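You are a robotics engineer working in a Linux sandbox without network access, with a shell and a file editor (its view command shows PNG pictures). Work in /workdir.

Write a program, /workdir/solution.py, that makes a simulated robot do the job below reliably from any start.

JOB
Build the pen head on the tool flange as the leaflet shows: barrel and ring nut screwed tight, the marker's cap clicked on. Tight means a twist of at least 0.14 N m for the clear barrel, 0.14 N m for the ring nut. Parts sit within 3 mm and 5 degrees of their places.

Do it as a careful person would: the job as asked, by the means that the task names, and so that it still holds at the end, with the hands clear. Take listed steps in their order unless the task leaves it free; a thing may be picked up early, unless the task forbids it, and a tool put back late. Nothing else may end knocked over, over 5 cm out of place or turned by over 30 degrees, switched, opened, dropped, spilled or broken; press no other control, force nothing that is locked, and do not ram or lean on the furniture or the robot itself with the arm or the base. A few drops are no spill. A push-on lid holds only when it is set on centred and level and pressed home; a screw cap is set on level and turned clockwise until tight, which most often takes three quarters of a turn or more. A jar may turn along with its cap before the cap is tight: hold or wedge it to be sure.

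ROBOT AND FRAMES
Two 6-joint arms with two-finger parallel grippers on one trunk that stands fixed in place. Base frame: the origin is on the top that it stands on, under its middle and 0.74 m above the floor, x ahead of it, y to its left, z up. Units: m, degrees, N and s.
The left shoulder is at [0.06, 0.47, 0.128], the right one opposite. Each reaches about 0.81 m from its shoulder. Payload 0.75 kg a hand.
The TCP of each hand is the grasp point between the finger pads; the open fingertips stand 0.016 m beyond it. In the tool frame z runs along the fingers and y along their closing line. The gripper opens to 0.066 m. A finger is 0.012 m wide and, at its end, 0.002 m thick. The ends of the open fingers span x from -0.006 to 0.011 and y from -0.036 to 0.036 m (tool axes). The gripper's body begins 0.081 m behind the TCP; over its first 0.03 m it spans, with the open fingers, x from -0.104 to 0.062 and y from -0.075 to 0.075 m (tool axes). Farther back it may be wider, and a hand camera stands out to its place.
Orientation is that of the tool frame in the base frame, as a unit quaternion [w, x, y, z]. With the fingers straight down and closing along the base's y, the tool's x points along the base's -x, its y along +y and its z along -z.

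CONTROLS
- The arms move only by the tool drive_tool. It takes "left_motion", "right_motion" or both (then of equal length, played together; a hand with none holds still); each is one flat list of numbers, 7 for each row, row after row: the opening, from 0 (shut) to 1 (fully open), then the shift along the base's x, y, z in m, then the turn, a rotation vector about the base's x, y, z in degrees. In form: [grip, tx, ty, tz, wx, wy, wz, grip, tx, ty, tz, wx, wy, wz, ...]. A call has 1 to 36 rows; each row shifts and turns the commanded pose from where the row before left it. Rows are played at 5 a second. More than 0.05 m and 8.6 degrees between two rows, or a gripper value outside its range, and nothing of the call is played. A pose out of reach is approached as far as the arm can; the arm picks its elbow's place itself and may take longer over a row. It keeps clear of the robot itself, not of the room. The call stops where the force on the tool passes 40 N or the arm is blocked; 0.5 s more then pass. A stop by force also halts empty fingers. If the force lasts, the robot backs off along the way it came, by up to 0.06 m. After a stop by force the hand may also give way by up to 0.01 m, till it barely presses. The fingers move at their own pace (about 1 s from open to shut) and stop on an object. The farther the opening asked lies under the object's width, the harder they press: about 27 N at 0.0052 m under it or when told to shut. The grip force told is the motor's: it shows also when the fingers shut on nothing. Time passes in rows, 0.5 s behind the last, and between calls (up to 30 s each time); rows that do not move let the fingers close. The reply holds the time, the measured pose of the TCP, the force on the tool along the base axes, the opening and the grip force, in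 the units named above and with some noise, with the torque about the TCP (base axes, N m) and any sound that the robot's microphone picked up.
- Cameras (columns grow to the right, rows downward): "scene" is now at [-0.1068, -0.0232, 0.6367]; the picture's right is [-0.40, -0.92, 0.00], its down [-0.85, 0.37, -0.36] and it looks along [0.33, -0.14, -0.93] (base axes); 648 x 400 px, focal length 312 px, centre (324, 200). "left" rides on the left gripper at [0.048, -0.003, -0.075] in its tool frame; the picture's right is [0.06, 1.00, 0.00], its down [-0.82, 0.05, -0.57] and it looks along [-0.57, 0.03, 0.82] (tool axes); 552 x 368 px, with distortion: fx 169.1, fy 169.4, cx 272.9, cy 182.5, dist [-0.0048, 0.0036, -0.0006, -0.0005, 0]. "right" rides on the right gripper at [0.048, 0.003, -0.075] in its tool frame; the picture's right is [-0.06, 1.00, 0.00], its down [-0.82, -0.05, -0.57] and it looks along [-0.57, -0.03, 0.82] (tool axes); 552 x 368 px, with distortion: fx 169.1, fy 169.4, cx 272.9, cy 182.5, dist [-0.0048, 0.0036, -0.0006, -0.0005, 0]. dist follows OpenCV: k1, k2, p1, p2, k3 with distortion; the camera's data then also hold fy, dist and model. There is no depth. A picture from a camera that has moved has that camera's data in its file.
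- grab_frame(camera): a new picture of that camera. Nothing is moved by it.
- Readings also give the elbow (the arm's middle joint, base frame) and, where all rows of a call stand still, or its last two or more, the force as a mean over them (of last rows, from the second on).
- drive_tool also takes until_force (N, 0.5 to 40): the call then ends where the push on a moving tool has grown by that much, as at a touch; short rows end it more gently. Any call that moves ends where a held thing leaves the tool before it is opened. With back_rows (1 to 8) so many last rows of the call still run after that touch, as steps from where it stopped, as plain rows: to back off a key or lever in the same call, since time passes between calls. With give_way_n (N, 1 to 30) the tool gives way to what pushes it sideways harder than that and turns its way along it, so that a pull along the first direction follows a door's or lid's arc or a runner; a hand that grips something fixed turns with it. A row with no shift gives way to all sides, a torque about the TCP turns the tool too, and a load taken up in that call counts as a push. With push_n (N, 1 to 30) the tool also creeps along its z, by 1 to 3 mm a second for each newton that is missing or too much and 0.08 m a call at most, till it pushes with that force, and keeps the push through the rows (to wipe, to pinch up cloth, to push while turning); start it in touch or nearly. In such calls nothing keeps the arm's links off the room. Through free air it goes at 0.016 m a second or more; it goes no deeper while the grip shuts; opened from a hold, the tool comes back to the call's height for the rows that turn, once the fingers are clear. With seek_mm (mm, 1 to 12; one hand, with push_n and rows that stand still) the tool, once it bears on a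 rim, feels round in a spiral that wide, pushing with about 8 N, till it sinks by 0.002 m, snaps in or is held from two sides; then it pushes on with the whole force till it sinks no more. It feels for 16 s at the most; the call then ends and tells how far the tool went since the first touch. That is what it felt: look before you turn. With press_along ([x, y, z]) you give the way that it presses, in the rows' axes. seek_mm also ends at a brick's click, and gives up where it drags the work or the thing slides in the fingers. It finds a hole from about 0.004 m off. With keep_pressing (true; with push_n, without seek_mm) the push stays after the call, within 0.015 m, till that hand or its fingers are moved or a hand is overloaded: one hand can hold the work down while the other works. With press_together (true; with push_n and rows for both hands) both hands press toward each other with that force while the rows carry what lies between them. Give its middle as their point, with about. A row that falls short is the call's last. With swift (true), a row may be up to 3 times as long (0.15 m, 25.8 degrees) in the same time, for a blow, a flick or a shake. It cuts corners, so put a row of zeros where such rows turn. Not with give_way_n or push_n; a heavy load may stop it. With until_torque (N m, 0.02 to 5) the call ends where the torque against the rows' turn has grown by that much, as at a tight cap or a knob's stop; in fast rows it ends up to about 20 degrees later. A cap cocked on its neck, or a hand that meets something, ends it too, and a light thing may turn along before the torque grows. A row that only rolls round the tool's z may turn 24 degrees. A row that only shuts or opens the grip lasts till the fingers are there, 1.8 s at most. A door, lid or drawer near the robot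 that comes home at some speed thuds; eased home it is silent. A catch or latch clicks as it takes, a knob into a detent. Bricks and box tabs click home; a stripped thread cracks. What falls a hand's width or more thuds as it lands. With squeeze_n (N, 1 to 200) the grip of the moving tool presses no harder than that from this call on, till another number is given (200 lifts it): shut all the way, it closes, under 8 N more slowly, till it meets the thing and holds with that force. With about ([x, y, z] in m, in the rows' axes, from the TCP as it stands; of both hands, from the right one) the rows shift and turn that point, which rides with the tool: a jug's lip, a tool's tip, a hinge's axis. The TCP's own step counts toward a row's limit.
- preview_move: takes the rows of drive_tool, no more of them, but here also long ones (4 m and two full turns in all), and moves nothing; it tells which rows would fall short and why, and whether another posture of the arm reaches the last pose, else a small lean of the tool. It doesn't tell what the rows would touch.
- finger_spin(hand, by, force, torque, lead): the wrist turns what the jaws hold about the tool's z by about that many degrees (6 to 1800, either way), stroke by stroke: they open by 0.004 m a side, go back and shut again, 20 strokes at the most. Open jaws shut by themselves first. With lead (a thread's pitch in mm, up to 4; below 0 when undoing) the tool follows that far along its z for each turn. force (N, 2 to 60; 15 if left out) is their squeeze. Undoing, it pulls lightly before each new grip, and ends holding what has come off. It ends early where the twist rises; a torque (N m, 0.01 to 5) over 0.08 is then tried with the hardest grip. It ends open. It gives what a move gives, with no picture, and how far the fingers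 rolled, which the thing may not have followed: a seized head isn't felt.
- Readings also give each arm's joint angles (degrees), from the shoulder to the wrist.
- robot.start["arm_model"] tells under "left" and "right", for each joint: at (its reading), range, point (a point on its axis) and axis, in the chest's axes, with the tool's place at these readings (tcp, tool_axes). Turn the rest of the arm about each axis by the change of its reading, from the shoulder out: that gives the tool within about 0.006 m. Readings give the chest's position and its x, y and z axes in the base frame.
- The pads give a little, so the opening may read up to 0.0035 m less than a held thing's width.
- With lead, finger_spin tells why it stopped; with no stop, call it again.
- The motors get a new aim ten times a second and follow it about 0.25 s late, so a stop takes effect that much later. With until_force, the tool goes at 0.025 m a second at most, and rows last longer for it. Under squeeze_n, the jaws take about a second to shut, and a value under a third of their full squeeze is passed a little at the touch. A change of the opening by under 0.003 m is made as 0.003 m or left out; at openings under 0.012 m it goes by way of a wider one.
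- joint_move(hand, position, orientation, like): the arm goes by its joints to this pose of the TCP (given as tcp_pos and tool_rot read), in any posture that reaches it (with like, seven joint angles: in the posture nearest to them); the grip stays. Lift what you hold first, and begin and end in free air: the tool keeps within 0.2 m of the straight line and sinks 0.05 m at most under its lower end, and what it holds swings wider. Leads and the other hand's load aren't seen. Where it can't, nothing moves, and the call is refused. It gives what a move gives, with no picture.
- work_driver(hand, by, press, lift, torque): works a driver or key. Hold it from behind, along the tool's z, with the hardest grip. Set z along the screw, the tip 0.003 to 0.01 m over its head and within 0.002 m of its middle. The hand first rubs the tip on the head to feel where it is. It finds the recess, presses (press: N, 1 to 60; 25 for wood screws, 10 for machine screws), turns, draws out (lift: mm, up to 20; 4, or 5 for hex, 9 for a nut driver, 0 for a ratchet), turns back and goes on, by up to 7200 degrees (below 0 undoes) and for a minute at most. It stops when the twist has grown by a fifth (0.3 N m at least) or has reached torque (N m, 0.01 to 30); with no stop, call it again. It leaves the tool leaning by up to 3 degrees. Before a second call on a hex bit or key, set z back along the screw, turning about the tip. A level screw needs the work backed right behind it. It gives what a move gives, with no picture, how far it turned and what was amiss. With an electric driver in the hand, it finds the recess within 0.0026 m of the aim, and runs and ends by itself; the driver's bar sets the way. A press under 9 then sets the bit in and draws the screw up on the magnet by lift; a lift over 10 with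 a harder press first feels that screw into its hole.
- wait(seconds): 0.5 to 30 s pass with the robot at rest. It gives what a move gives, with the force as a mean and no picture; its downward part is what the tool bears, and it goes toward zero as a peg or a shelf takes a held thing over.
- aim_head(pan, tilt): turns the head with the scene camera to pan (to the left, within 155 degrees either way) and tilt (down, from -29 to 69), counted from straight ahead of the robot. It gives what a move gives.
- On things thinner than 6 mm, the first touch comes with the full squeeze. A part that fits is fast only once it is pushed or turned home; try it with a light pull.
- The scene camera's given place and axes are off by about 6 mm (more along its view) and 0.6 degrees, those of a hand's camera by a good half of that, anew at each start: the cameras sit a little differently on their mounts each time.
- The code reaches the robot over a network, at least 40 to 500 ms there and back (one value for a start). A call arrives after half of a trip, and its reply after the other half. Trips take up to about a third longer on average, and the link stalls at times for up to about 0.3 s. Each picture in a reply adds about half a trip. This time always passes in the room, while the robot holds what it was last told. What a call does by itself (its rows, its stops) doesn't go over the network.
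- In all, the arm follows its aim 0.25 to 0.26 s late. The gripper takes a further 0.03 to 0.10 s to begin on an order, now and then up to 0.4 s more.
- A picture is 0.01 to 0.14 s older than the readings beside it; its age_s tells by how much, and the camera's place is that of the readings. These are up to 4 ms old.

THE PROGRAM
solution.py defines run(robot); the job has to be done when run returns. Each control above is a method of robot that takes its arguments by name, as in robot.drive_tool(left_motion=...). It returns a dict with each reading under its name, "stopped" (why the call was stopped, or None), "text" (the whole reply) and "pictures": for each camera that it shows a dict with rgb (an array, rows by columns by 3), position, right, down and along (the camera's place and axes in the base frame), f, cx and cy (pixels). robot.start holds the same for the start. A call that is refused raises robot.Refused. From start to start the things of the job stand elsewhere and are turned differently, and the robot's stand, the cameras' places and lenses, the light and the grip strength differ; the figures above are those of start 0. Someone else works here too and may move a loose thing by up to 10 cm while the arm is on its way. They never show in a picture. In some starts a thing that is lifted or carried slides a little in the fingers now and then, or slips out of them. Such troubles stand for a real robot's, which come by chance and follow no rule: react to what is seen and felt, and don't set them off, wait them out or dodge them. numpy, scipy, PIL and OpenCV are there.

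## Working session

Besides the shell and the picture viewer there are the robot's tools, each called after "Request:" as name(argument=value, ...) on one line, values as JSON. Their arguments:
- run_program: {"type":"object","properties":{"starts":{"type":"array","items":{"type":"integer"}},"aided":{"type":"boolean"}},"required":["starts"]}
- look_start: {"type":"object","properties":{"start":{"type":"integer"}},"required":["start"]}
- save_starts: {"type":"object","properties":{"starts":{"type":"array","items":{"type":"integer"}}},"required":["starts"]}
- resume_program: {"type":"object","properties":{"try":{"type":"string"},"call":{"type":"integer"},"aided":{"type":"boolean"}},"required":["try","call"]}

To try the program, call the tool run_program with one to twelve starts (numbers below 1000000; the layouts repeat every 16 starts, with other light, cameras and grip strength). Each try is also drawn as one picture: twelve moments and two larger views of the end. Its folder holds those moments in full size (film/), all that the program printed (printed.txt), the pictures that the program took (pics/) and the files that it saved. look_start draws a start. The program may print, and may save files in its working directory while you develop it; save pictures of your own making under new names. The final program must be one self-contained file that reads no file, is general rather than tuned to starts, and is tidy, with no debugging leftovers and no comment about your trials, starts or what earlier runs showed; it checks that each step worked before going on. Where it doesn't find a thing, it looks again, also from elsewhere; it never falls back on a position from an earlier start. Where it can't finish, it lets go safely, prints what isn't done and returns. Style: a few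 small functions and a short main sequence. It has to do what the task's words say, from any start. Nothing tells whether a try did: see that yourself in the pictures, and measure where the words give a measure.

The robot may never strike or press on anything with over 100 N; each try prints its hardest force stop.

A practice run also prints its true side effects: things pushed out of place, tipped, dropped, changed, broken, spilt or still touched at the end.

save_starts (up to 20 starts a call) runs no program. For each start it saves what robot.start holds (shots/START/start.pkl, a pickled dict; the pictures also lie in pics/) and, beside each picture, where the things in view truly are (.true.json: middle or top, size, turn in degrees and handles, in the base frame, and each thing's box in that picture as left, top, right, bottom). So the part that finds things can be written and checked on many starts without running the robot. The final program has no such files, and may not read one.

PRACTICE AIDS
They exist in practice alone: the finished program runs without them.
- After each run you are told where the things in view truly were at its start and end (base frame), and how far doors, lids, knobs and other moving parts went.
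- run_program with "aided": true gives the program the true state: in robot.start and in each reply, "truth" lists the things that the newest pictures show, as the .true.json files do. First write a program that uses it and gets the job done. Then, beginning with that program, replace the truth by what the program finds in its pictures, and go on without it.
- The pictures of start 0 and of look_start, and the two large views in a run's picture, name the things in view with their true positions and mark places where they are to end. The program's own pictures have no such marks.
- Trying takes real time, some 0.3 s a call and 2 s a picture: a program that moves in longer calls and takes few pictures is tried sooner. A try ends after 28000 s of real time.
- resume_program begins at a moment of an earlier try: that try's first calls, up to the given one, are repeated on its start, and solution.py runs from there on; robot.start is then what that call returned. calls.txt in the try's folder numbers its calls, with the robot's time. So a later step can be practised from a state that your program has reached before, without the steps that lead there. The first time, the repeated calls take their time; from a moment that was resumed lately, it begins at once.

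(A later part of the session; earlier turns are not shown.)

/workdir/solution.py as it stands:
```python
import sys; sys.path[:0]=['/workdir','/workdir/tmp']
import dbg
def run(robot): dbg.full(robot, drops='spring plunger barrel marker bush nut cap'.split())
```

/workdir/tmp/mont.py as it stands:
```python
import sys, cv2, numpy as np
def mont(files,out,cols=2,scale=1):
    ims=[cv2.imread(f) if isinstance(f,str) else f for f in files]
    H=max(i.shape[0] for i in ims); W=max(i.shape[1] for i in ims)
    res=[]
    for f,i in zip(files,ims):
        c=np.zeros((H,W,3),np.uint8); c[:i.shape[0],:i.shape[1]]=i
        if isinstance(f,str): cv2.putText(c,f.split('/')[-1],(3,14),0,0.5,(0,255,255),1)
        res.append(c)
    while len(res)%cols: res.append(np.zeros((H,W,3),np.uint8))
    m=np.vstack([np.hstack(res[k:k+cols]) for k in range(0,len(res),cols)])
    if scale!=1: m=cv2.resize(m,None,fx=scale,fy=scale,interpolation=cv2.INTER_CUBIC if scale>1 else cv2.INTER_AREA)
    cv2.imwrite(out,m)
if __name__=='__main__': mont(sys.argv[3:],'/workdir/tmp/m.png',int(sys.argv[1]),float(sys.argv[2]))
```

```bash
cd /workdir; cat src/g_hands.py
```

```text
# ---------------------------------------------------------------- picking

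PAD_MIDDLE = 2 * MM
FINGERTIP = 17 * MM
PLAY = 14 * MM
STRAIGHT = np.cos(15 * DEG)


def pinching(place, yaw, pitch=0.0, depth=0.0):
    """The hand's pose with the fingertips at a place or some way beyond it."""
    return hand_pose(place, yaw, pitch) @ frame(pos=(-PAD_MIDDLE, 0, depth - FINGERTIP))


def end_grasp(part, yaw):
    """The hand's pose, in the part's frame, for holding it from its upper end."""
    return pinching(UP * part.pinch, yaw)


def grasps(part, pitch):
    """The poses of this pitch in which the fingers close across a resting part, each with what speaks against it."""
    place = part.at(part.pinch)
    if part.axis[2] > 0.9:
        place = part.at(part.pinch + 0.7 * min(part.length - part.pinch, 11 * MM) * abs(np.sin(pitch)))
    if abs(part.axis[2]) > 0.9:
        yaws = (-30, -15, 0, 15, 30, 150, 165, 180, 195, 210) if part.name == 'cap' else range(0, 360, 10)
        options = [(0.0, pinching(place, yaw * DEG, pitch)) for yaw in yaws]
    else:
        yaw, shorts = np.arctan2(part.axis[1], part.axis[0]), (0.032, 0.045) if part.is_long else (0.0,)
        options = [(short / 4 + 2 * shallow, pinching(part.at(part.pinch - short), way, pitch, 5 * MM - shallow))
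                   for way in (yaw, yaw + np.pi) for short in shorts for shallow in (0, 3.5 * MM)]
    return [(flaw, moved(pose, UP * max(2 * MM - apply(pose, finger_points(0))[:, 2].min(), 0))) for flaw, pose in options]


def over(grasp, part, clearance=30 * MM):
    """The pose straight above a grasp in which the fingertips are clear of the part."""
    top = apply(part.pose, part.corners)[:, 2].max()
    return moved(grasp, UP * (top + clearance - apply(grasp, finger_points(0))[:, 2].min()))


def hover(bench, part, arms):
    """Bring an open hand over the part, to take it as nearly from its upper end as there is room for.
    Returns the arm and the grasp in the part's frame."""
    plans = []
    for arm, pitch in itertools.product(arms, np.arange(-50, 51, 10) * DEG):
        for flaw, grasp in grasps(part, pitch):
            straightness = -grasp[:3, 2] @ part.axis
            if part.is_long and part.axis[2] < 0.9:
                straightness = np.sqrt(1 - min(straightness ** 2, 1))
            liking = 0.06 * straightness + 5 * MM * (straightness > STRAIGHT) - 0.03 * apart(grasp[:3, 3], arm.shoulder)
            plans.append((liking - flaw, arm, [over(grasp, part), moved(grasp, -UP * 2 * MM)]))
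    arm, poses = bench.begin(f'take the {part.name}', plans, bench.things(part), part.waist + PLAY)
    return arm, inverse(part.pose) @ moved(poses[1], UP * 2 * MM)


def look_around(bench, part):
    """Pictures of a part from two sides, with the hand clear of it however it rests."""
    views, arms, middle = [], bench.arms, part.at(part.length / 2) * [1, 1, 0]
    sweep = Body([rod(None, part.length / MM / 2 + 15, 0, part.length / MM + 25, sides=8)], frame(pos=middle))
    stances = list(itertools.product(np.arange(0, 360, 30) * DEG, (40 * DEG, 30 * DEG, 18 * DEG), (0.14, 0.18, 0.23, 0.28)))
    for _ in range(2):
        plans = []
        for arm, (yaw, slant, away) in itertools.product(arms, stances):
            pose = hand_pose(middle, yaw, slant - 15 * DEG)
            pose = moved(pose, middle + away * unit(UP + np.tan(slant) * heading(yaw)) - (pose @ arm.mount)[:3, 3])
            novelty = sum(abs(np.cross(heading(yaw), unit((view.place - middle) * [1, 1, 0]))[2]) for view in views)
            plans.append((0.04 * novelty + 0.04 * slant - 0.2 * away - 0.03 * apart(middle, arm.shoulder), arm, [pose]))
        arm = bench.begin(f'look at the {part.name}', plans, bench.things(part) + [sweep])[0]
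        arm.open_to(FULL_OPENING)
        views, arms = views + [arm.look()], [arm]
    bench.park(arm)
    return views


def examine(bench, part):
    """Make out how a part rests that has fallen or been put down."""
    score, pose = identify(look_around(bench, part), part, bench.things(part))
    if score < LIKELY:
        raise Trouble(f'the {part.name} is not where it was seen')
    part.pose = pose


def refine(bench, arm, part):
    """Find a resting part in a hand's picture; returns how far its ends are from where they were thought to be."""
    view, others, before = arm.look(), bench.things(part), part.ends
    if part in bench.racked:
        slide([view], part, others, (12, 12, 0), 1)
    else:
        score, pose = rate(view, part, part.pose, others, 10)
        if score < LIKELY:
            raise Trouble(f'the {part.name} is no longer where it was seen')
        part.pose = pose
    standing = abs(part.axis[2]) > 0.9
    fit([view], [part.believe(part.pose, (3, 3, 1) if standing else 2, 0.1 if standing else (5, 5, 0))], others)
    if part in bench.racked and part.support < 0.3:
        bench.racked.remove(part)
        raise Trouble(f'the {part.name} is not in its stand')
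    return np.linalg.norm(part.ends - before, axis=1).max()


def approach(bench, part):
    """Hover over a part, lower and lower, until it is seen where it is thought to be; returns the arm and the grasp."""
    for arm in bench.arms:
        arm.open_to(part.waist + PLAY)
    arm, grasp = hover(bench, part, bench.arms)
    if part.is_set_in:
        return arm, part.pose @ grasp
    refine(bench, arm, part)
    for _ in range(3):
        grasp = hover(bench, part, [arm])[1]
        arm.settle(over(part.pose @ grasp, part, 8 * MM), 1.5 * MM)
        if refine(bench, arm, part) < 4 * MM:
            return arm, part.pose @ grasp
    raise Trouble(f'the {part.name} cannot be made out')


def glide(arm, goal, stride, patience=8 * MM):
    """Move up or down in short steps, steering back to the vertical through a pose at each.
    Returns False, with the push taken off again, if the hand falls behind because something stops it."""
    owed = 0.0
    for _ in range(80):
        gap, height = pose_gap(goal, arm.pose), arm.pose[2, 3]
        if abs(gap[2]) < 1.5 * MM:
            return True
        gap[2] = np.clip(gap[2], -stride, stride)
        arm.nudge(gap)
        behind = gap[2] - (arm.pose[2, 3] - height)
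        owed = owed + behind if behind / gap[2] > 0.5 else 0.0
        if abs(owed) > patience:
            arm.drive([np.r_[-UP * owed * 0.7, 0, 0, 0]])
            break
    return False


def close_on(arm, part, squeeze=200):
    arm.open_to(0, squeeze_n=squeeze)
    if not -(8 if part.is_long else 4) * MM < arm.width - part.waist < 4 * MM:
        part.pose = frame() if part.is_faint else part.pose
        raise Trouble(f'the fingers missed the {part.name}')


def centred(hold, part):
    """A part's pose in the hand once the closing fingers have pushed it into their middle plane."""
    hold = moved(hold, rotation=swing(hold[:3, 2], hold[:3, 2] * [1, 0, 1]))
    return moved(hold, (0, -hold[1, 3], 0))


def pick(bench, part):
    """Take hold of a part, and lift it unless it is in its place on the flange."""
    arm, grasp = approach(bench, part)
    arm.settle(over(grasp, part, 6 * MM), 1.5 * MM)
    if not glide(arm, grasp, 6 * MM) and arm.pose[2, 3] > grasp[2, 3] + 4 * MM:
        raise Trouble(f'the fingers were stopped above the {part.name}')
    arm.settle(grasp, 0.8 * MM, 6)
    close_on(arm, part)
    arm.load, arm.hold = part, centred(inverse(arm.pose) @ part.pose, part)
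    bench.racked = [other for other in bench.racked if other is not part]
    part.mishaps = []
    if not part.is_set_in:
        glide(arm, moved(grasp, UP * 45 * MM), 12 * MM, 20 * MM)
    return arm


def let_go(arm, part):
    if arm.load:
        part.pose, arm.load = arm.pose @ arm.hold, None
    arm.open_to(part.waist + PLAY)


def put_down(bench, arm):
    """Set the load on a free spot of the bench, as near to upright as the hand can lean and the part can stand."""
    part, bodies, plans = arm.load, bench.things(arm.load), []
    lean = np.arctan2(arm.hold[0, 2], -arm.hold[2, 2])
    spots = [np.array([x, arm.side * aside, 0]) for x in (0.02, 0.06, 0.1, 0.14, 0.18) for aside in (0.12, 0.16, 0.2, 0.24)]
    for place in spots:
        liking = 0.3 * min(distance(place[None] + UP * 5 * MM, bodies)[0], 0.06) - 0.02 * apart(place, arm.foot)
        for quarters, yaw in itertools.product((-1, 1) if part.name == 'marker' else range(-2, 3), np.arange(0, 360, 30) * DEG):
            pitch = quarters * 90 * DEG - lean
            pose = pinching(place, yaw, np.clip(pitch, -50 * DEG, 50 * DEG))
            pose = moved(pose, -UP * part.lowest(pose @ arm.hold))
            flaw = 0.05 * abs(quarters) + max(abs(pitch) - 50 * DEG, 0) ** 2 + 0.01 * abs(np.sin(yaw)) * (quarters % 2)
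            plans.append((liking - flaw, arm, [moved(pose, UP * 0.03), pose]))
    pose = bench.begin(f'put the {part.name} down', plans, bodies)[1][1]
    glide(arm, moved(pose, -UP * 2 * MM), 5 * MM, 7 * MM)
    let_go(arm, part)
    part.is_upset = True
    glide(arm, over(arm.pose, part), 12 * MM, 20 * MM)


# ---------------------------------------------------------------- handing over

def meetings(bench, giver):
    """Plans for showing the upper end of the load so that the other hand has room to take it."""
    part, taker, bodies = giver.load, giver.twin, bench.things(giver.load)
    for aside, roll in itertools.product((0.09, 0.04), np.arange(0, 360, 15) * DEG):
        give = hand_pose(bench.flange.place + [0.02, aside, 0.21], giver.side * 90 * DEG, 45 * DEG) @ frame(turn(UP * roll))
        shown = give @ giver.hold
        if shown[2, 2] > 0.6 and giver.can(give):
            rooms = [bench.room(taker, poses, bodies + [bench.hand(giver, give)], part.waist + PLAY)
                     for _, _, poses in takings(taker, part, shown) if all(map(taker.can, poses))]
            if rooms:
                yield min(max(rooms), 15 * MM) + 0.005 * shown[2, 2] + 0.02 * aside, giver, [give]


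def takings(taker, part, shown):
    """Plans for taking a part that is held out at a pose."""
    ends = [shown @ end_grasp(part, yaw * DEG) for yaw in range(0, 360, 30)]
    return [(0, taker, [moved(end, shown[:3, 2] * 0.05), end]) for end in ends]


def measure_offered(bench, giver):
    """Look with both hands at a part that is held out; update how it is held, as the taking hand sees it."""
    part, views = giver.load, [giver.twin.look(), giver.look()]
    hands = [bench.hand(arm) for arm in bench.arms]
    part.pose = giver.pose @ giver.hold
    fit(views[1:], [part.believe(part.pose, 2, (3, 3, 0))], hands, reaches=(6, 4, 3, 2))
    before = part.place
    slide(views[:1], part, hands, (6, 6, 6), 1)
    views[1].believe(moved(views[1].pose, part.place - before), 3, 1)
    fit(views, [part.believe(part.pose, 3, (3, 3, 0))], hands)
    giver.hold = inverse(giver.pose) @ part.pose


def hand_over(bench, giver):
    """Pass a long part that was picked up lying to the other hand, which holds it from its upper end."""
    part, taker, task = giver.load, giver.twin, f'hand the {giver.load.name} over'
    taker.open_to(part.waist + PLAY)
    bench.begin(task, list(meetings(bench, giver)), bench.things(part))
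    shown = giver.pose @ giver.hold
    grasp = inverse(shown) @ bench.begin(task, takings(taker, part, shown), bench.things(part) + [bench.hand(giver)])[1][1]

    def take(short):
        return giver.pose @ giver.hold @ frame(pos=UP * short) @ grasp

    for short in (0.05, 0.03):
        taker.settle(take(short), 1.5 * MM)
        measure_offered(bench, giver)
    taker.settle(take(0.025), 1.5 * MM)
    taker.move(take(0), stride=8 * MM)
    taker.settle(take(0), 0.8 * MM)
    close_on(taker, part)
    taker.load, taker.hold, giver.load = part, inverse(taker.pose) @ giver.pose @ giver.hold, None
    giver.open_to(part.waist + 2 * PLAY)
    giver.move(giver.pose @ frame(pos=-0.07 * UP), stride=15 * MM)
    bench.park(giver)
    return taker
```

```bash
cd /workdir; cat src/h_build.py; cat dbg.py
```

```text
# ---------------------------------------------------------------- watching the work

def watch(bench, helper, place, poses):
    """Bring a hand's camera to the side of a place, clear of the other hand at these poses."""
    plans = []
    for bearing, away, above in itertools.product((90, 75, 105, 60, 120), (0.09, 0.11, 0.13, 0.15), (0.03, 0.06, 0.09)):
        side = heading(helper.side * bearing * DEG)
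        pose = hand_pose(place + side * away + UP * above, helper.side * bearing * DEG, 35 * DEG)
        plans.append((-(away + 0.2 * abs(above - 0.06) + 0.02 * abs(side[0])) / 3, helper, [pose]))
    helper.open_to(FULL_OPENING)
    bodies = bench.things(helper.twin.load) + [bench.hand(helper.twin, pose) for pose in poses]
    bench.begin('watch', plans, bodies, floor=0.04)


def measure(bench, part, span):
    """Look with both hands at a part that is over the flange, within a span in mm of where it is thought to be.
    Returns the views."""
    views = [arm.look() for arm in bench.arms]
    for view in views:
        view.believe(view.pose, 0.7, 0.4)
    others = bench.things(part, bench.flange) + [bench.hand(arm) for arm in bench.arms]
    fit(views, [bench.flange], [part, *others], reaches=(3, 2))
    slide(views, part, [bench.flange, *others], (span, span, span), 1)
    fit(views, [part.believe(part.pose, 2), bench.flange], others, reaches=(3, 2, 1.5, 1.5))
    straight, support = part.pose, part.support
    fit(views, [part.believe(part.pose, 2, (5, 5, 0)), bench.flange], others, reaches=(4, 3, 2, 1.5, 1.5))
    if angle(part.axis, straight[:3, 2]) * part.length < 2 * MM or part.support < support + 0.05:
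        part.pose, part.support = straight, support
    arm = bench.holder(part)
    if arm:
        arm.hold = inverse(arm.pose) @ part.pose
        if -arm.hold[2, 2] < STRAIGHT:
            raise Trouble(f'the {part.name} sits askew in the fingers')
    return views


def is_on_flange(bench, part):
    """Look for a part around its place on the flange; if it is there, it gets the pose that it has."""
    part.pose = frame(pos=bench.flange.at(part.seat + 2 * MM))
    views = measure(bench, part, 6)
    others = bench.things(part) + [bench.hand(arm) for arm in bench.arms]
    return part.support + max(rate(view, part, part.pose, others, 1)[0] for view in views) > 1.1


def has_stayed(bench, part):
    """Whether a part that was last over the flange is on it. The spring is too faint to tell; the fingers will."""
    part.pose, part.known = frame(pos=bench.flange.at(part.rest)), True
    if not part.is_faint:
        for arm in bench.arms:
            watch(bench, arm, part.at(part.length), [arm.twin.pose])
        part.known = is_on_flange(bench, part)
    bench.park(*bench.arms)
    return part.known


def locate(bench, part):
    """Find a part: on the flange if it was last there, else on the bench with the head, else with the hands."""
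    part.is_set_in = False
    if apart(part.place, bench.flange.place) < 0.015 and has_stayed(bench, part):
        part.is_set_in = apart(part.place, bench.flange.place) < 3 * MM and part.place[2] < part.rest + 3 * MM
        return
    bench.take_stock()
    if not part.known:
        bench.search(part)
    if part not in bench.racked and (part.is_upset or part.axis[2] < 0.9 and not part.is_long):
        examine(bench, part)
    part.is_upset = False


def fetch(bench, part):
    """The arm that holds the part from its upper end. A part that is held otherwise is handed over, or put down and
    taken anew; so is a short one that has given trouble."""
    for _ in range(5):
        arm = bench.holder(part)
        if arm is None:
            locate(bench, part)
            arm = pick(bench, part)
        if -arm.hold[2, 2] > STRAIGHT and (part.is_long or part.is_set_in or not part.is_upset):
            return arm
        if part.is_long and abs(arm.hold[2, 2]) < 0.4:
            return hand_over(bench, arm)
        put_down(bench, arm)
    raise Trouble(f'the {part.name} does not get upright')


# ---------------------------------------------------------------- setting parts in

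def line_up(bench, arm, place):
    """Hold the load's lower end at a place, by eye if the part shows well."""
    for _ in range(3):
        arm.settle(arm.putting(place), 0.6 * MM, 8)
        if not arm.load.is_faint:
            measure(bench, arm.load, 3)
        if apart(arm.foot, place) < 0.9 * MM:
            break


def pass_gate(bench, arm, gate, below):
    """Lower the load from just over a gate down to a height; where it catches, feel around for the way in."""
    for _ in range(4):
        glide(arm, arm.putting(gate + UP * 5 * MM), 8 * MM)
        line_up(bench, arm, gate + UP * 4 * MM)
        glide(arm, arm.putting(np.r_[gate[:2], below - 4 * MM]), 4 * MM, 7 * MM)
        if arm.foot[2] > below + 3.5 * MM:
            arm.drive(np.zeros((3, 6)), push_n=4, seek_mm=4, press_along=[0, 0, -1])
            if arm.foot[2] < below + 3.5 * MM:
                arm.settle(arm.putting(np.r_[gate[:2], arm.foot[2] + MM]), 1.5 * MM, 4)
        if arm.foot[2] < below + 4.5 * MM and apart(arm.foot, gate) < 5 * MM:
            return
    raise Trouble(f'the {arm.load.name} does not go in')


def check_plunger(bench, view):
    """Before the barrel hides it, make sure that the plunger still stands on the spring."""
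    plunger = bench.parts['plunger']
    if rate(view, plunger, plunger.pose, bench.things(plunger), 2)[0] < 0.5:
        bench.built.remove(plunger)
        raise Trouble('the plunger has left its place')


def set_in(bench, arm):
    """Carry the load over the flange and lower it until it rests in its place."""
    part, gates, plans = arm.load, [bench.flange.at(height) for height in arm.load.gates], []
    if part.name == 'bush':
        gates[0] = bench.built[-1].at(bench.built[-1].length)
    places = gates[0] + UP * 15 * MM, bench.flange.at(part.seat)
    for rank, yaw in enumerate((150, 180, 135, 210, 30, 0)):
        swivel = UP * (arm.side * yaw * DEG - np.arctan2(arm.pose[1, 0], arm.pose[0, 0]))
        plans.append((-0.01 * rank, arm, [moved(arm.putting(place), rotation=swivel, about=place) for place in places]))
    poses = bench.begin(f'set the {part.name} in', plans, bench.things(part, bench.flange, *bench.built))[1]
    if not part.is_faint:
        watch(bench, arm.twin, places[0], poses)
        measure(bench, part, 6)
    if part.name == 'barrel':
        check_plunger(bench, arm.twin.look())
    for gate in gates:
        pass_gate(bench, arm, gate, part.rest if gate is gates[-1] else gate[2] - 10 * MM)
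    part.is_set_in = True


def rise(bench, arm, part):
    """Lift the open hand off a part that has been set in."""
    top = max(body.at(body.length)[2] for body in [part, *bench.built])
    glide(arm, raised(arm.pose, top + FINGERTIP + 15 * MM), 15 * MM, 25 * MM)


# ---------------------------------------------------------------- fastening

STROKE = 165 * DEG
TIGHT = 0.14
THREAD_PITCH = 1.5 * MM


def twist(arm, part, angle, **options):
    """Turn the hand clockwise about the part's axis; returns how far it turned."""
    start, count = arm.roll(arm.q), int(abs(angle) / (40 * DEG)) + 1
    turns = np.arange(1, count + 1) * angle / count
    arm.move(*[moved(arm.pose, rotation=-UP * turned, about=part.place) for turned in turns], **options)
    return arm.roll(arm.q) - start


def regrip(arm, part):
    """Take hold of a part on its thread with the wrist wound back, and so lightly that the thread cannot strip."""
    let_go(arm, part)
    grasp = part.pose @ end_grasp(part, (275 - 25 * arm.side) * DEG)
    twist(arm, part, arm.roll(arm.posture(grasp)) - arm.roll(arm.q))
    arm.settle(grasp, 1.2 * MM, 6)
    close_on(arm, part, 0.8 / part.waist)


def tighten(arm, part, friction):
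    """Turn on in small steps to the thread's stop; returns the highest twist that the part bore."""
    most = 0.0
    for _ in range(8):
        twist(arm, part, 4 * DEG)
        most = max(most, arm.torque - friction)
        if most > 2.2 * TIGHT:
            break
    return most


def screw(bench, arm, part):
    bench.park(arm.twin)
    let_go(arm, part)
    turned, frictions = 0.0, [0.1]
    for _ in range(12):
        part.pose = frame(pos=bench.flange.at(max(part.rest - THREAD_PITCH * turned / (2 * np.pi), part.seat)))
        regrip(arm, part)
        turned += twist(arm, part, STROKE, until_torque=0.12)
        if not arm.reply['stopped']:
            frictions.append(arm.torque)
        elif tighten(arm, part, np.median(frictions)) > 1.2 * TIGHT:
            return
    raise Trouble(f'the {part.name} does not get tight')


def push_until_snap(arm):
    """Push down in short steps until the snap is heard or the hand has given way; returns whether it was."""
    start = arm.pose
    for _ in range(10):
        if 'snap' in arm.heard or arm.pose[2, 3] < start[2, 3] - 6 * MM or arm.reply[arm.name + '_force'][2] > 30:
            break
        gap = pose_gap(start, arm.pose)
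        arm.nudge(np.r_[gap[:2], -3 * MM, gap[3:]])
    arm.drive([np.r_[UP * 6 * MM, 0, 0, 0]])
    return 'snap' in arm.heard


def click(bench, arm, part):
    """Press the cap home while holding it; if the fingers slide first, press on its top with their tips."""
    if push_until_snap(arm):
        return
    let_go(arm, part)
    part.pose = frame(pos=bench.flange.at(part.rest))
    rise(bench, arm, part)
    arm.open_to(0)
    touch = pinching(part.at(part.length), arm.side * 150 * DEG)
    arm.settle(moved(touch, UP * 6 * MM), 0.6 * MM)
    glide(arm, moved(touch, -UP * 4 * MM), 4 * MM, 7 * MM)
    pressed = push_until_snap(arm)
    rise(bench, arm, part)
    if not pressed:
        raise Trouble('the cap does not click on')


# ---------------------------------------------------------------- the job

def inspect(bench, arm, part):
    """Make sure by eye that a part which has been let go sits in its place."""
    watch(bench, arm.twin, part.at(part.length), [arm.pose])
    if not is_on_flange(bench, part):
        raise Trouble(f'the {part.name} is not on the flange')
    error = part.place - bench.flange.at(part.seat)
    if part.name == 'plunger' and error[2] < -5 * MM:
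        bench.built.pop().pose = frame()
        bench.park(arm.twin, arm)
        part.is_set_in = False
        pick(bench, part)
        raise Trouble('the spring is not under the plunger')
    if np.linalg.norm(error[:2]) > 3 * MM or not -4 * MM < error[2] < 2 * MM:
        raise Trouble(f'the {part.name} does not sit right')


def add(bench, part):
    """One step of the leaflet."""
    for arm in bench.arms:
        if arm.load not in (None, part):
            put_down(bench, arm)
    arm = fetch(bench, part)
    if not part.is_set_in:
        arm.heard = ''
        set_in(bench, arm)
    if part.name in ('barrel', 'nut'):
        screw(bench, arm, part)
    if part.name == 'cap':
        click(bench, arm, part)
    let_go(arm, part)
    rise(bench, arm, part)
    if not part.is_faint:
        inspect(bench, arm, part)
    bench.built.append(part)
    bench.park(arm.twin, arm)


def back_off(bench):
    """Draw both hands back from whatever they were at, and park the empty ones."""
    for arm in sorted(bench.arms, key=lambda arm: arm.load is not None):
        if arm.load and arm.load.is_set_in:
            let_go(arm, arm.load)
        if not arm.load:
            arm.open_to(max(arm.width + PLAY, 0.04))
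        if arm.load or arm.pose[2, 2] < -0.95:
            glide(arm, raised(arm.pose, 0.25), 15 * MM, 25 * MM)
        else:
            arm.move(arm.pose @ frame(pos=-0.04 * UP), stride=15 * MM)
    bench.park(*[arm for arm in bench.arms if not arm.load])


def missing(bench):
    return [part for part in bench.parts.values() if part not in bench.built]


def build(bench, setbacks=30):
    """Add the parts in their order; after a setback, draw back and go on from how things then stand."""
    for setback in range(setbacks):
        try:
            if setback:
                back_off(bench)
            while missing(bench):
                add(bench, missing(bench)[0])
            return
        except (Trouble, bench.robot.Refused) as trouble:
            print(f'Setback: {trouble}.')
            for part in missing(bench)[:1]:
                bench.note_mishap(part)


def clear_hands(bench):
    back_off(bench)
    for arm in bench.arms:
        if arm.load:
            put_down(bench, arm)
    bench.park(*bench.arms)


def run(robot):
    bench = Bench(robot)
    try:
        bench.survey()
        build(bench)
        clear_hands(bench)
    except (Trouble, robot.Refused) as trouble:
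        print(f'Stopped: {trouble}.')
    names = [part.name for part in missing(bench)]
    print('Not fitted: ' + ', '.join(names) if names else 'The pen head is built.')
import sys; sys.path[:0]=['/workdir','/workdir/tmp']
import pen, pickle, numpy as np, cv2, glob
from pen import *
from mont import mont
np.set_printoptions(suppress=True,linewidth=200,precision=2)
def last(pat='*'): return sorted(glob.glob('/workdir/runs/'+pat))[-1]
def draw(v,pts=(),box=None,size=450,text=''):
    pts=[p for p in pts if len(p)]
    if box is None:
        allp=np.vstack(pts); lo,hi=allp.min(0),allp.max(0); c=(lo+hi)/2; h=(hi-lo).max()/2*1.15+6
    else: c=np.array(box[:2]); h=box[2]
    s=size/(2*h); M=np.array([[s,0,size/2-c[0]*s],[0,s,size/2-c[1]*s]])
    im=cv2.warpAffine(np.ascontiguousarray(np.clip(v.image,0,255).astype(np.uint8)[:,:,::-1]),M,(size,size),flags=cv2.INTER_CUBIC)
    cols=[(0,0,255),(0,255,0),(255,255,0),(255,0,255),(0,255,255),(255,0,0)]
    for k,p in enumerate(pts):
        for q in (p-c)*s+size/2:
            if np.all(np.abs(q)<1e4): cv2.circle(im,(int(q[0]*8),int(q[1]*8)),8,cols[k%len(cols)],-1,cv2.LINE_AA,3)
    cv2.putText(im,text,(3,14),0,0.45,(0,255,255),1)
    return im
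def show(v,bodies,others=(),**k):
    return draw(v,[v.project(o.world) for o in outlines([v],bodies,[*bodies,*others])],**k)
class Rec:
    """records every picture with the state of the arms"""
    def __init__(s,robot): s.robot=robot; s.start=robot.start; s.Refused=robot.Refused; s.pics=[]; s.calls=[]; s.truth=robot.start.get('truth'); s.arms=[]; s.tag=''
    def __getattr__(s,n):
        f=getattr(s.robot,n)
        def g(**k):
            r=f(**k); s.calls.append((n,{a:b for a,b in k.items()},{a:b for a,b in r.items() if a not in('pictures',)},s.tag))
            if r.get('truth'): s.truth=r['truth']
            if n=='grab_frame': s.pics.append(dict(call=len(s.calls),cam=k['camera'],pic=r['pictures'][k['camera']],truth=r.get('truth'),tag=s.tag,arms={a.name:dict(pose=a.pose,mount=a.mount,width=a.width,q=a.q) for a in s.arms}))
            return r
        return g
    def save(s,**extra): pickle.dump(dict(pics=s.pics,calls=s.calls,start=s.start,**extra),open('log.pkl','wb'))
class FakeArm:
    def __init__(s,d): s.__dict__.update(d)
def view_of(p):
    if p['cam']=='scene': return View(p['pic'],camera_pose(p['pic']))
    a=FakeArm(p['arms'][p['cam']]); return View(p['pic'],a.pose@a.mount,a)
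def truth_of(t,name):
    t=t['things'] if isinstance(t,dict) else t
    for x in t or []:
        if name in x['name']: return x

import os, time, traceback, copy
class Dev:
    """hooks pen's functions to log what they do"""
    def __init__(s,robot,overlays=True):
        s.rec=Rec(robot); s.f=open('out.txt','w'); s.n=0; s.base=0; s.depth=[]; os.makedirs('ov',exist_ok=True); s.bench=None; s.fits=[]
        fit0=pen.fit
        def fit(views,bodies,others=(),**k):
            named=[b for b in bodies if hasattr(b,'name')]
            if named: before=([ (v.pose,v.prior,v.doubt) for v in views],[(getattr(b,'name',None),b.pose,b.prior,b.doubt) for b in bodies])
            seen=fit0(views,bodies,others,**k)
            if named and overlays:
                s.n+=1; ims=[]
                for v in views:
                    c=np.vstack([v.project(apply(b.pose,b.corners)) for b in named]); c=np.clip(c,0,[552,368]); lo,hi=c.min(0),c.max(0)
                    O=[o for o in seen if o.view is v]; px=[v.project(o.world) for o in O]; ok=[o.trust*(np.abs(o.misses())<0.8)>0.5 for o in O]
                    good=np.vstack([p[k] for p,k in zip(px,ok)]+[np.zeros((0,2))]); bad=np.vstack([p[~k] for p,k in zip(px,ok)]+[np.full((1,2),-999.)])
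                    im=draw(v,[bad,good],box=(*(lo+hi)/2,(hi-lo).max()*0.6+10),size=300)[::-1,::-1].copy()
                    cv2.putText(im,f'{s.n} {s.depth[-1] if s.depth else ""} {named[0].name}',(3,14),0,0.45,(0,255,255),1); ims.append(im)
                cv2.imwrite(f'ov/{s.n:03d}.png',np.hstack(ims))
                s.log(f'  fit{s.n}',*[f'{b.name} s{b.support:.2f} {s.rel(b)}{s.true(b)}' for b in named],*[f'flange s{b.support:.2f}' for b in bodies if b not in named])
                if 0: s.fits.append(dict(n=s.n,pics=list(range(len(s.rec.pics)-len(views),len(s.rec.pics))),before=before,after=[b.pose for b in bodies],views=[v.pose for v in views],others=[(b.solids if not hasattr(b,'name') else b.name,b.pose) for b in others],step=s.depth[-1:] ))
            return seen
        pen.fit=fit
    def rel(s,b):
        o=s.bench.flange.place
        return f'{((b.place-o)*1000).round(1)} ax{(np.degrees(b.axis[:2])).round(1)}'
    def true(s,b):
        t=truth_of(s.rec.truth,'ink' if b.name=='marker' else b.name)
        if not t: return ''
        m=truth_of(s.start_truth,'ink'); o=np.array([0.1173,m['centre'][1]+0.17,0])
        return f' T{((np.array(t["centre"])-o-b.axis*b.length/2)*1000).round(1)} t{t["tilt"]}'
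    def log(s,*a): print(f'[{s.base+len(s.rec.calls)}]',*a,file=s.f,flush=True)
    def trace(s,*names):
        for n in names:
            owner=pen
            if '.' in n: c,n=n.split('.'); owner=getattr(pen,c)
            def wrap(f,n):
                def g(*a,**k):
                    s.depth.append(n); s.rec.tag=n; s.log(n,*[getattr(x,'name','') for x in a])
                    try: return f(*a,**k)
                    except pen.Trouble as e: s.log('  TROUBLE in',n,':',e); raise
                    finally: s.depth.pop()
                return g
            setattr(owner,n,wrap(getattr(owner,n),n))
    def new(s):
        s.start_truth=s.rec.start.get('truth'); s.bench=Bench(s.rec); s.rec.arms=s.bench.arms; return s.bench
    def mark(s,name):
        open(f'ck_{name}.pkl','wb').write(freeze(s.bench,s.base+len(s.rec.calls),s.start_truth)); s.log('MARK',name)
    def attach(s,b):
        b.robot=s.rec; s.bench=b; s.rec.arms=b.arms
        for a in b.arms: a.robot=s.rec
    def resume(s,run,name):
        if isinstance(name,int):
            L=pickle.load(open(last(run)+'/log.pkl','rb')); sn=next(x for x in L['snaps'] if x['call']==name); b=pickle.loads(sn['state'])[0]; s.base=name; s.start_truth=L['start_truth']
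        else: b,(s.base,s.start_truth)=pickle.load(open(f'{last(run)}/ck_{name}.pkl','rb'))
        s.attach(b)
        for a in b.arms: a.__dict__.setdefault('mishaps',[])
        for p in pen.make_parts():
            q=b.parts[p.name]; q.__dict__.update({k:v for k,v in p.__dict__.items() if k not in('pose','prior','known','doubt','mishaps','is_set_in','is_upset')}); [q.__dict__.setdefault(k,v) for k,v in dict(is_set_in=False,is_upset=False,mishaps=[]).items()]
        return b
    def run(s,go):
        try: go(s)
        except Exception: s.log(traceback.format_exc())
        finally: s.rec.save(fits=s.fits)
    def shot(s,*cams):
        for c in cams: s.rec.grab_frame(camera=c)
        s.log('truth',*[f"{t['name'].split()[-1]}{t['centre']}t{t['tilt']}y{t['yaw']}" for t in s.rec.truth if 'leaf' not in t['name']])
def heard(r):
    return str(r.get('heard',''))+' '+str(r['stopped'] or '')
def freeze(b,*args):
    rob=b.robot; reps=[a.reply for a in b.arms]; b.robot=None
    for a in b.arms: a.robot=None; a.reply={k:v for k,v in a.reply.items() if k not in('pictures','text','truth','arm_model')}
    try: return pickle.dumps((b,args))
    finally:
        b.robot=rob
        for a,r in zip(b.arms,reps): a.robot=rob; a.reply=r
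def full(robot,resume=None,then=None,drops=()):
    """runs pen.run with logging"""
    d=Dev(robot); d.snaps=[]; t0=time.time()
    d.trace(*[n for n in 'pick hand_over set_in pass_gate screw click rise back_off locate Bench.search Bench.survey put_down inspect'.split() if '.' in n or hasattr(pen,n)])
    def snap(n):
        f=getattr(pen,n)
        def g(b,*a,**k):
            rec=dict(fn=n,state=freeze(b,*a),kw=k,pic=len(d.rec.pics),call=d.base+len(d.rec.calls),fit=d.n+1); d.snaps.append(rec); d.depth.append(n)
            try: return f(b,*a,**k)
            finally: d.depth.pop()
        setattr(pen,n,g)
    for n in('measure','refine','measure_offered','examine'): snap(n)
    def after(owner,n,msg):
        f=getattr(owner,n)
        def g(*a,**k):
            c=len(d.rec.calls); r=f(*a,**k); m=msg(r,len(d.rec.calls)-c,*a)
            if m: d.log('   ',n,m)
            return r
        setattr(owner,n,g)
    def gap(a,g): return (pose_gap(g,a.pose)[:3]*1000).round(1)
    after(pen,'glide',lambda r,c,a,g,*x:f'{r} n{c} gap{gap(a,g)} f{a.reply[a.name+"_force"]}'+(f' foot {(a.pose@a.hold)[2,3]*1000:.1f}' if a.load else ''))
    after(pen.Arm,'settle',lambda r,c,a,g,*x:f'{r} n{c} gap{gap(a,g)} {np.degrees(np.linalg.norm(pose_gap(g,a.pose)[3:])):.1f}')
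    after(pen,'twist',lambda r,c,a,p,ang:f'{ang/DEG:.0f} got {r/DEG:.1f} m{a.torque} w{a.width} {"STOP" if a.reply["stopped"] else ""}' if ang>0 else '')
    after(pen,'close_on',lambda r,c,a,p,*x:f'{a.name} w{a.width} F{a.reply[a.name+"_gripper_force"]}')
    after(pen,'tighten',lambda r,c,*a:f'{r:.2f}')
    after(pen,'push_until_snap',lambda r,c,*a:f'{r} n{c}')
    after(pen,'is_on_flange',lambda r,c,*a:f'{r}')
    def hp(p): return f'{(p[:3,3]*1000).round()} yaw{np.degrees(np.arctan2(-p[0,1],p[1,1]))+180:.0f} pitch{np.degrees(np.arcsin(p[2,0]))*-1:.0f}'
    after(pen.Bench,'begin',lambda r,c,b,t,*a:f'{t}: {r[0].name} n{c} {hp(r[1][-1])}')
    drive0=pen.Arm.drive
    pending=list(drops); rng=np.random.default_rng(int(os.getcwd().split('start')[-1].split('_')[0])+int(os.path.basename(os.getcwd())[:3])*1000)
    def drive(a,steps,**k):
        if a.load and a.load.name in pending and len(steps)>=5 and not k and np.abs(np.array(steps)[:,:3]).max()>0.01 and rng.random()<0.55:
            pending.remove(a.load.name); n=int(rng.integers(1,len(steps)-1)); drive0(a,steps[:n]); d.log('    DROP',a.load.name,hp(a.pose))
            a.grip=min(1,(a.width+0.02)/0.066); a.robot.drive_tool(**a.motion(np.zeros((2,6)))); a.grip=0
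            return drive0(a,np.zeros((6,6)))
        r=drive0(a,steps,**k)
        if 'seek_mm' in k: d.log('    SEEK',d.rel(Body([],a.pose@a.hold)),r['stopped'] and r['stopped'][30:70])
        elif 'out of reach' in r['text']: d.log('    STALL',a.name,hp(a.pose))
        return r
    pen.Arm.drive=drive
    after(pen,'sight_flange',lambda r,c,v,f,s:'' if r else f'FAILED {f.support:.2f}')
    after(pen.Arm,'drive',lambda r,c,a,*x:f'{a.name} EVENT {heard(r)}' if heard(r).strip() and 'torque grew' not in heard(r) else '')
    after(pen.Bench,'find',lambda r,c,b,v,p:f'{p.name} {d.rel(p)}{d.true(p)}' if r else f'{p.name} NOT FOUND')
    after(pen,'examine',lambda r,c,b,p:f'{p.name} n{c} {d.rel(p)} z{p.axis[2]:.2f}{d.true(p)}')
    after(pen,'identify',lambda r,c,*a:f'{r[0]:.2f}')
    add0=pen.add
    def add(b,p):
        d.mark('pre_'+p.name+('' if not os.path.exists(f'ck_pre_{p.name}.pkl') else f'_{d.base+len(d.rec.calls)}')); return add0(b,p)
    pen.add=add
    pen.print=lambda *a:(d.log('PRINT',*a),'Setback' in a[0] or print(*a))
    B=pen.Bench.__init__
    def init(s,r): B(s,r); d.bench=s; d.rec.arms=s.arms; d.start_truth=d.rec.start.get('truth')
    pen.Bench.__init__=init
    try:
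        if resume:
            b=d.resume(*resume)
            if then: then(d,b)
            else:
                pen.build(b); pen.clear_hands(b)
        elif then: b=pen.Bench(d.rec); b.survey(); then(d,b)
        else: pen.run(d.rec)
        d.log('END',f'real {time.time()-t0:.0f}s cpu {time.process_time():.0f}s')
    except Exception: d.log('CRASH',traceback.format_exc())
    finally: d.rec.save(snaps=d.snaps,start_truth=d.start_truth)
```

```bash
cd /workdir; cp solution.py tmp/solution_dev.py; cat build.sh; sh build.sh; cp pen.py solution.py; grep -n "no room to take" -B12 runs/030_start0/out.txt | sed -n 1,60p | cut -c1-200
```

```text
cd /workdir; cat src/*.py > pen.py
271-[537]   fit38 marker s0.14 [ 0.5  1.1 63.6] ax[-0.8 -0.1] T[-88.4 109.1 -57. ] t90 flange s0.98
272-[537]     is_on_flange False
273-[542]     find nut [-103.6 -101.2    0.1] ax[0. 0.] T[-104.3  -99.    -0.1] t0
274-[542]     find bush [ -85.6 -196.2    0.1] ax[0. 0.] T[ -87.3 -191.    -0.1] t0
275-[542]     find marker [-73.7 133.3   6.3] ax[-33.7 -46.4] T[-51.7 160.8   7. ] t90
276-[544]     begin look at the marker: left n2 [ 12. 161. 171.] yaw90 pitch25
277-[548]     begin look at the marker: left n2 [117.  51. 171.] yaw0 pitch25
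278-[552]     identify 1.09
279-[552]     examine marker n10 [-123.4   56.7    9.9] ax[30.3 48.6] z-0.03 T[-123.2   54.7    9.1] t90
280-[552] pick  marker
281-[571]     begin take the marker: left n17 [23. 70. 20.] yaw58 pitch40
282-[572]   fit39 marker s0.80 [-122.    57.     9.7] ax[30.2 48.6] T[-123.    54.8   11.1] t90
283:[605]   TROUBLE in pick : no room to take the marker
284:[605] PRINT Setback: no room to take the marker.
--
287-[610] MARK pre_marker_610
288-[610] locate  marker
289-[611]     find nut [-103.6 -101.2    0.1] ax[0. 0.] T[-104.3  -99.    -0.1] t0
290-[611]     find bush [ -85.6 -196.2    0.1] ax[0. 0.] T[ -87.3 -191.    -0.1] t0
291-[611]     find marker [-73.7 133.3   6.3] ax[-33.7 -46.4] T[-51.7 160.8   7. ] t90
292-[613]     begin look at the marker: left n2 [ 12. 161. 171.] yaw90 pitch25
293-[617]     begin look at the marker: left n2 [117.  51. 171.] yaw0 pitch25
294-[621]     identify 0.92
295-[621]     examine marker n10 [-121.9   51.7    6.3] ax[28.6 49.6] z0.00 T[-121.3   53.6    7. ] t90
296-[621] pick  marker
297-[645]     begin take the marker: left n22 [22. 64. 20.] yaw60 pitch30
298-[646]   fit40 marker s0.80 [-122.3   56.3    8. ] ax[30.  48.8] T[-122.8   54.5    9.1] t90
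299:[679]   TROUBLE in pick : no room to take the marker
300:[679] PRINT Setback: no room to take the marker.
--
303-[684] MARK pre_marker_684
304-[684] locate  marker
305-[685]     find nut [-103.6 -101.2    0.1] ax[0. 0.] T[-104.3  -99.    -0.1] t0
306-[685]     find bush [ -85.6 -196.2    0.1] ax[0. 0.] T[ -87.3 -191.    -0.1] t0
307-[685]     find marker [-74.7 131.3   6.3] ax[-33.7 -46.4] T[-51.7 160.8   7. ] t90
308-[687]     begin look at the marker: left n2 [ 11. 159. 171.] yaw90 pitch25
309-[691]     begin look at the marker: left n2 [116.  49. 171.] yaw0 pitch25
310-[695]     identify 1.09
311-[695]     examine marker n10 [-124.4   55.7    9.3] ax[30.3 48.6] z-0.03 T[-123.2   54.7    9.1] t90
312-[695] pick  marker
313-[708]     begin take the marker: left n11 [23. 72. 17.] yaw238 pitch-40
314-[709]   fit41 marker s0.89 [-122.7   57.7    9. ] ax[29.8 48.9] T[-122.6   54.3    7. ] t90
315:[745]   TROUBLE in pick : no room to take the marker
316:[745] PRINT Setback: no room to take the marker.
--
319-[750] MARK pre_marker_750
320-[750] locate  marker
321-[751]     find nut [-103.6 -101.2    0.1] ax[0. 0.] T[-104.3  -99.    -0.1] t0
322-[751]     find bush [ -85.6 -196.2    0.1] ax[0. 0.] T[ -87.3 -191.    -0.1] t0
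323-[751]     find marker [-73.7 133.3   6.3] ax[-33.7 -46.4] T[-51.7 160.8   7. ] t90
324-[753]     begin look at the marker: left n2 [ 12. 161. 171.] yaw90 pitch25
325-[757]     begin look at the marker: left n2 [117.  51. 171.] yaw0 pitch25
326-[761]     identify 1.11
327-[761]     examine marker n10 [-124.1   55.6    8.9] ax[30.3 48.6] z-0.03 T[-123.2   54.7    9.1] t90
328-[761] pick  marker
329-[780]     begin take the marker: left n17 [23. 71. 18.] yaw58 pitch50
330-[781]   fit42 marker s0.73 [-123.9   56.4    8.6] ax[30.2 48.5] T[-123.1   54.8   11.2] t90
331:[811]   TROUBLE in pick : no room to take the marker
332:[811] PRINT Setback: no room to take the marker.
--
```

Request:
run_program(starts=[33,42])

```text
start 33: the program ran to its end; ended at 1121 s after 722 calls; force stops 0; side effects: none; picture: runs/031_start33/film.png
truly, at the start (base frame, m): long spring middle [0.079, -0.071, 0.012], turned -80.0 degrees; brass plunger middle [0.139, 0.134, 0.012], turned 120.0 degrees; purple ink marker middle [0.147, -0.15, 0.068], turned -90.0 degrees; guide bush middle [0.005, -0.121, 0.008], turned 152.0 degrees; clear barrel middle [0.18, -0.063, 0.017], turned 93.0 degrees; ring nut middle [0.181, -0.323, 0.01], turned 21.0 degrees; purple marker cap middle [0.148, -0.21, 0.057], turned -90.0 degrees
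truly, at the end (base frame, m): long spring middle [0.117, 0.02, 0.044], turned -148.0 degrees; brass plunger middle [0.117, 0.021, 0.068], turned 163.0 degrees; purple ink marker middle [0.117, 0.02, 0.126], turned -139.0 degrees; clear barrel middle [0.117, 0.02, 0.072], turned -106.0 degrees; ring nut middle [0.117, 0.02, 0.125], turned 2.0 degrees; purple marker cap middle [0.118, 0.02, 0.179], turned -90.0 degrees; leaflet middle [0.345, 0.057, 0.133], turned -91.0 degrees; light switch rocker middle [0.435, -0.58, 0.403], turned to 7.0 degrees (shut -7.0, open 7.0)
truly, parts that move: light switch rocker turns from -7 (shut) to 7 (open) degrees: 7 at the start, 7 to 7 on the way, 7 at the end
The pen head is built.

start 42: the program ran to its end; ended at 0 s after 0 calls; force stops 0; side effects: none; picture: runs/031_start42/film.png
truly, at the start (base frame, m): long spring middle [0.033, 0.201, 0.012], turned -143.0 degrees; brass plunger middle [0.081, -0.203, 0.012], turned 161.0 degrees; purple ink marker middle [0.147, -0.2, 0.068], turned -90.0 degrees; guide bush middle [0.205, 0.042, 0.008], turned -88.0 degrees; clear barrel middle [0.105, 0.096, 0.017], turned -65.0 degrees; ring nut middle [0.205, -0.326, 0.01], turned -41.0 degrees; purple marker cap middle [0.148, -0.26, 0.057], turned -90.0 degrees; leaflet middle [0.345, -0.027, 0.133], turned -91.0 degrees
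truly, at the end (base frame, m): long spring middle [0.033, 0.201, 0.012], turned -143.0 degrees; brass plunger middle [0.081, -0.203, 0.012], turned 161.0 degrees; purple ink marker middle [0.147, -0.2, 0.068], turned -90.0 degrees; guide bush middle [0.205, 0.042, 0.008], turned -88.0 degrees; clear barrel middle [0.105, 0.096, 0.017], turned -65.0 degrees; ring nut middle [0.205, -0.326, 0.01], turned -41.0 degrees; purple marker cap middle [0.148, -0.26, 0.057], turned -90.0 degrees; leaflet middle [0.345, -0.027, 0.133], turned -91.0 degrees
Stopped: the left hand cannot reach [0.26  0.006 0.28 ].
Not fitted: spring, plunger, barrel, marker, bush, nut, cap
```

Request:
save_starts(starts=[26,42,58,74,100,101,102,103,104,105,106,107,108,109,110,111,112,113,114,115])

```text
shots/26: start.pkl, pics/000_scene.true.json, pics/000_right.true.json, pics/000_left.true.json
shots/42: start.pkl, pics/000_scene.true.json, pics/000_right.true.json, pics/000_left.true.json
shots/58: start.pkl, pics/000_scene.true.json, pics/000_right.true.json, pics/000_left.true.json
shots/74: start.pkl, pics/000_scene.true.json, pics/000_right.true.json, pics/000_left.true.json
shots/100: start.pkl, pics/000_scene.true.json, pics/000_right.true.json, pics/000_left.true.json
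shots/101: start.pkl, pics/000_scene.true.json, pics/000_right.true.json, pics/000_left.true.json
shots/102: start.pkl, pics/000_scene.true.json, pics/000_right.true.json, pics/000_left.true.json
shots/103: start.pkl, pics/000_scene.true.json, pics/000_right.true.json, pics/000_left.true.json
shots/104: start.pkl, pics/000_scene.true.json, pics/000_right.true.json, pics/000_left.true.json
shots/105: start.pkl, pics/000_scene.true.json, pics/000_right.true.json, pics/000_left.true.json
shots/106: start.pkl, pics/000_scene.true.json, pics/000_right.true.json, pics/000_left.true.json
shots/107: start.pkl, pics/000_scene.true.json, pics/000_right.true.json, pics/000_left.true.json
shots/108: start.pkl, pics/000_scene.true.json, pics/000_right.true.json, pics/000_left.true.json
shots/109: start.pkl, pics/000_scene.true.json, pics/000_right.true.json, pics/000_left.true.json
shots/110: start.pkl, pics/000_scene.true.json, pics/000_right.true.json, pics/000_left.true.json
shots/111: start.pkl, pics/000_scene.true.json, pics/000_right.true.json, pics/000_left.true.json
shots/112: start.pkl, pics/000_scene.true.json, pics/000_right.true.json, pics/000_left.true.json
shots/113: start.pkl, pics/000_scene.true.json, pics/000_right.true.json, pics/000_left.true.json
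shots/114: start.pkl, pics/000_scene.true.json, pics/000_right.true.json, pics/000_left.true.json
shots/115: start.pkl, pics/000_scene.true.json, pics/000_right.true.json, pics/000_left.true.json
```

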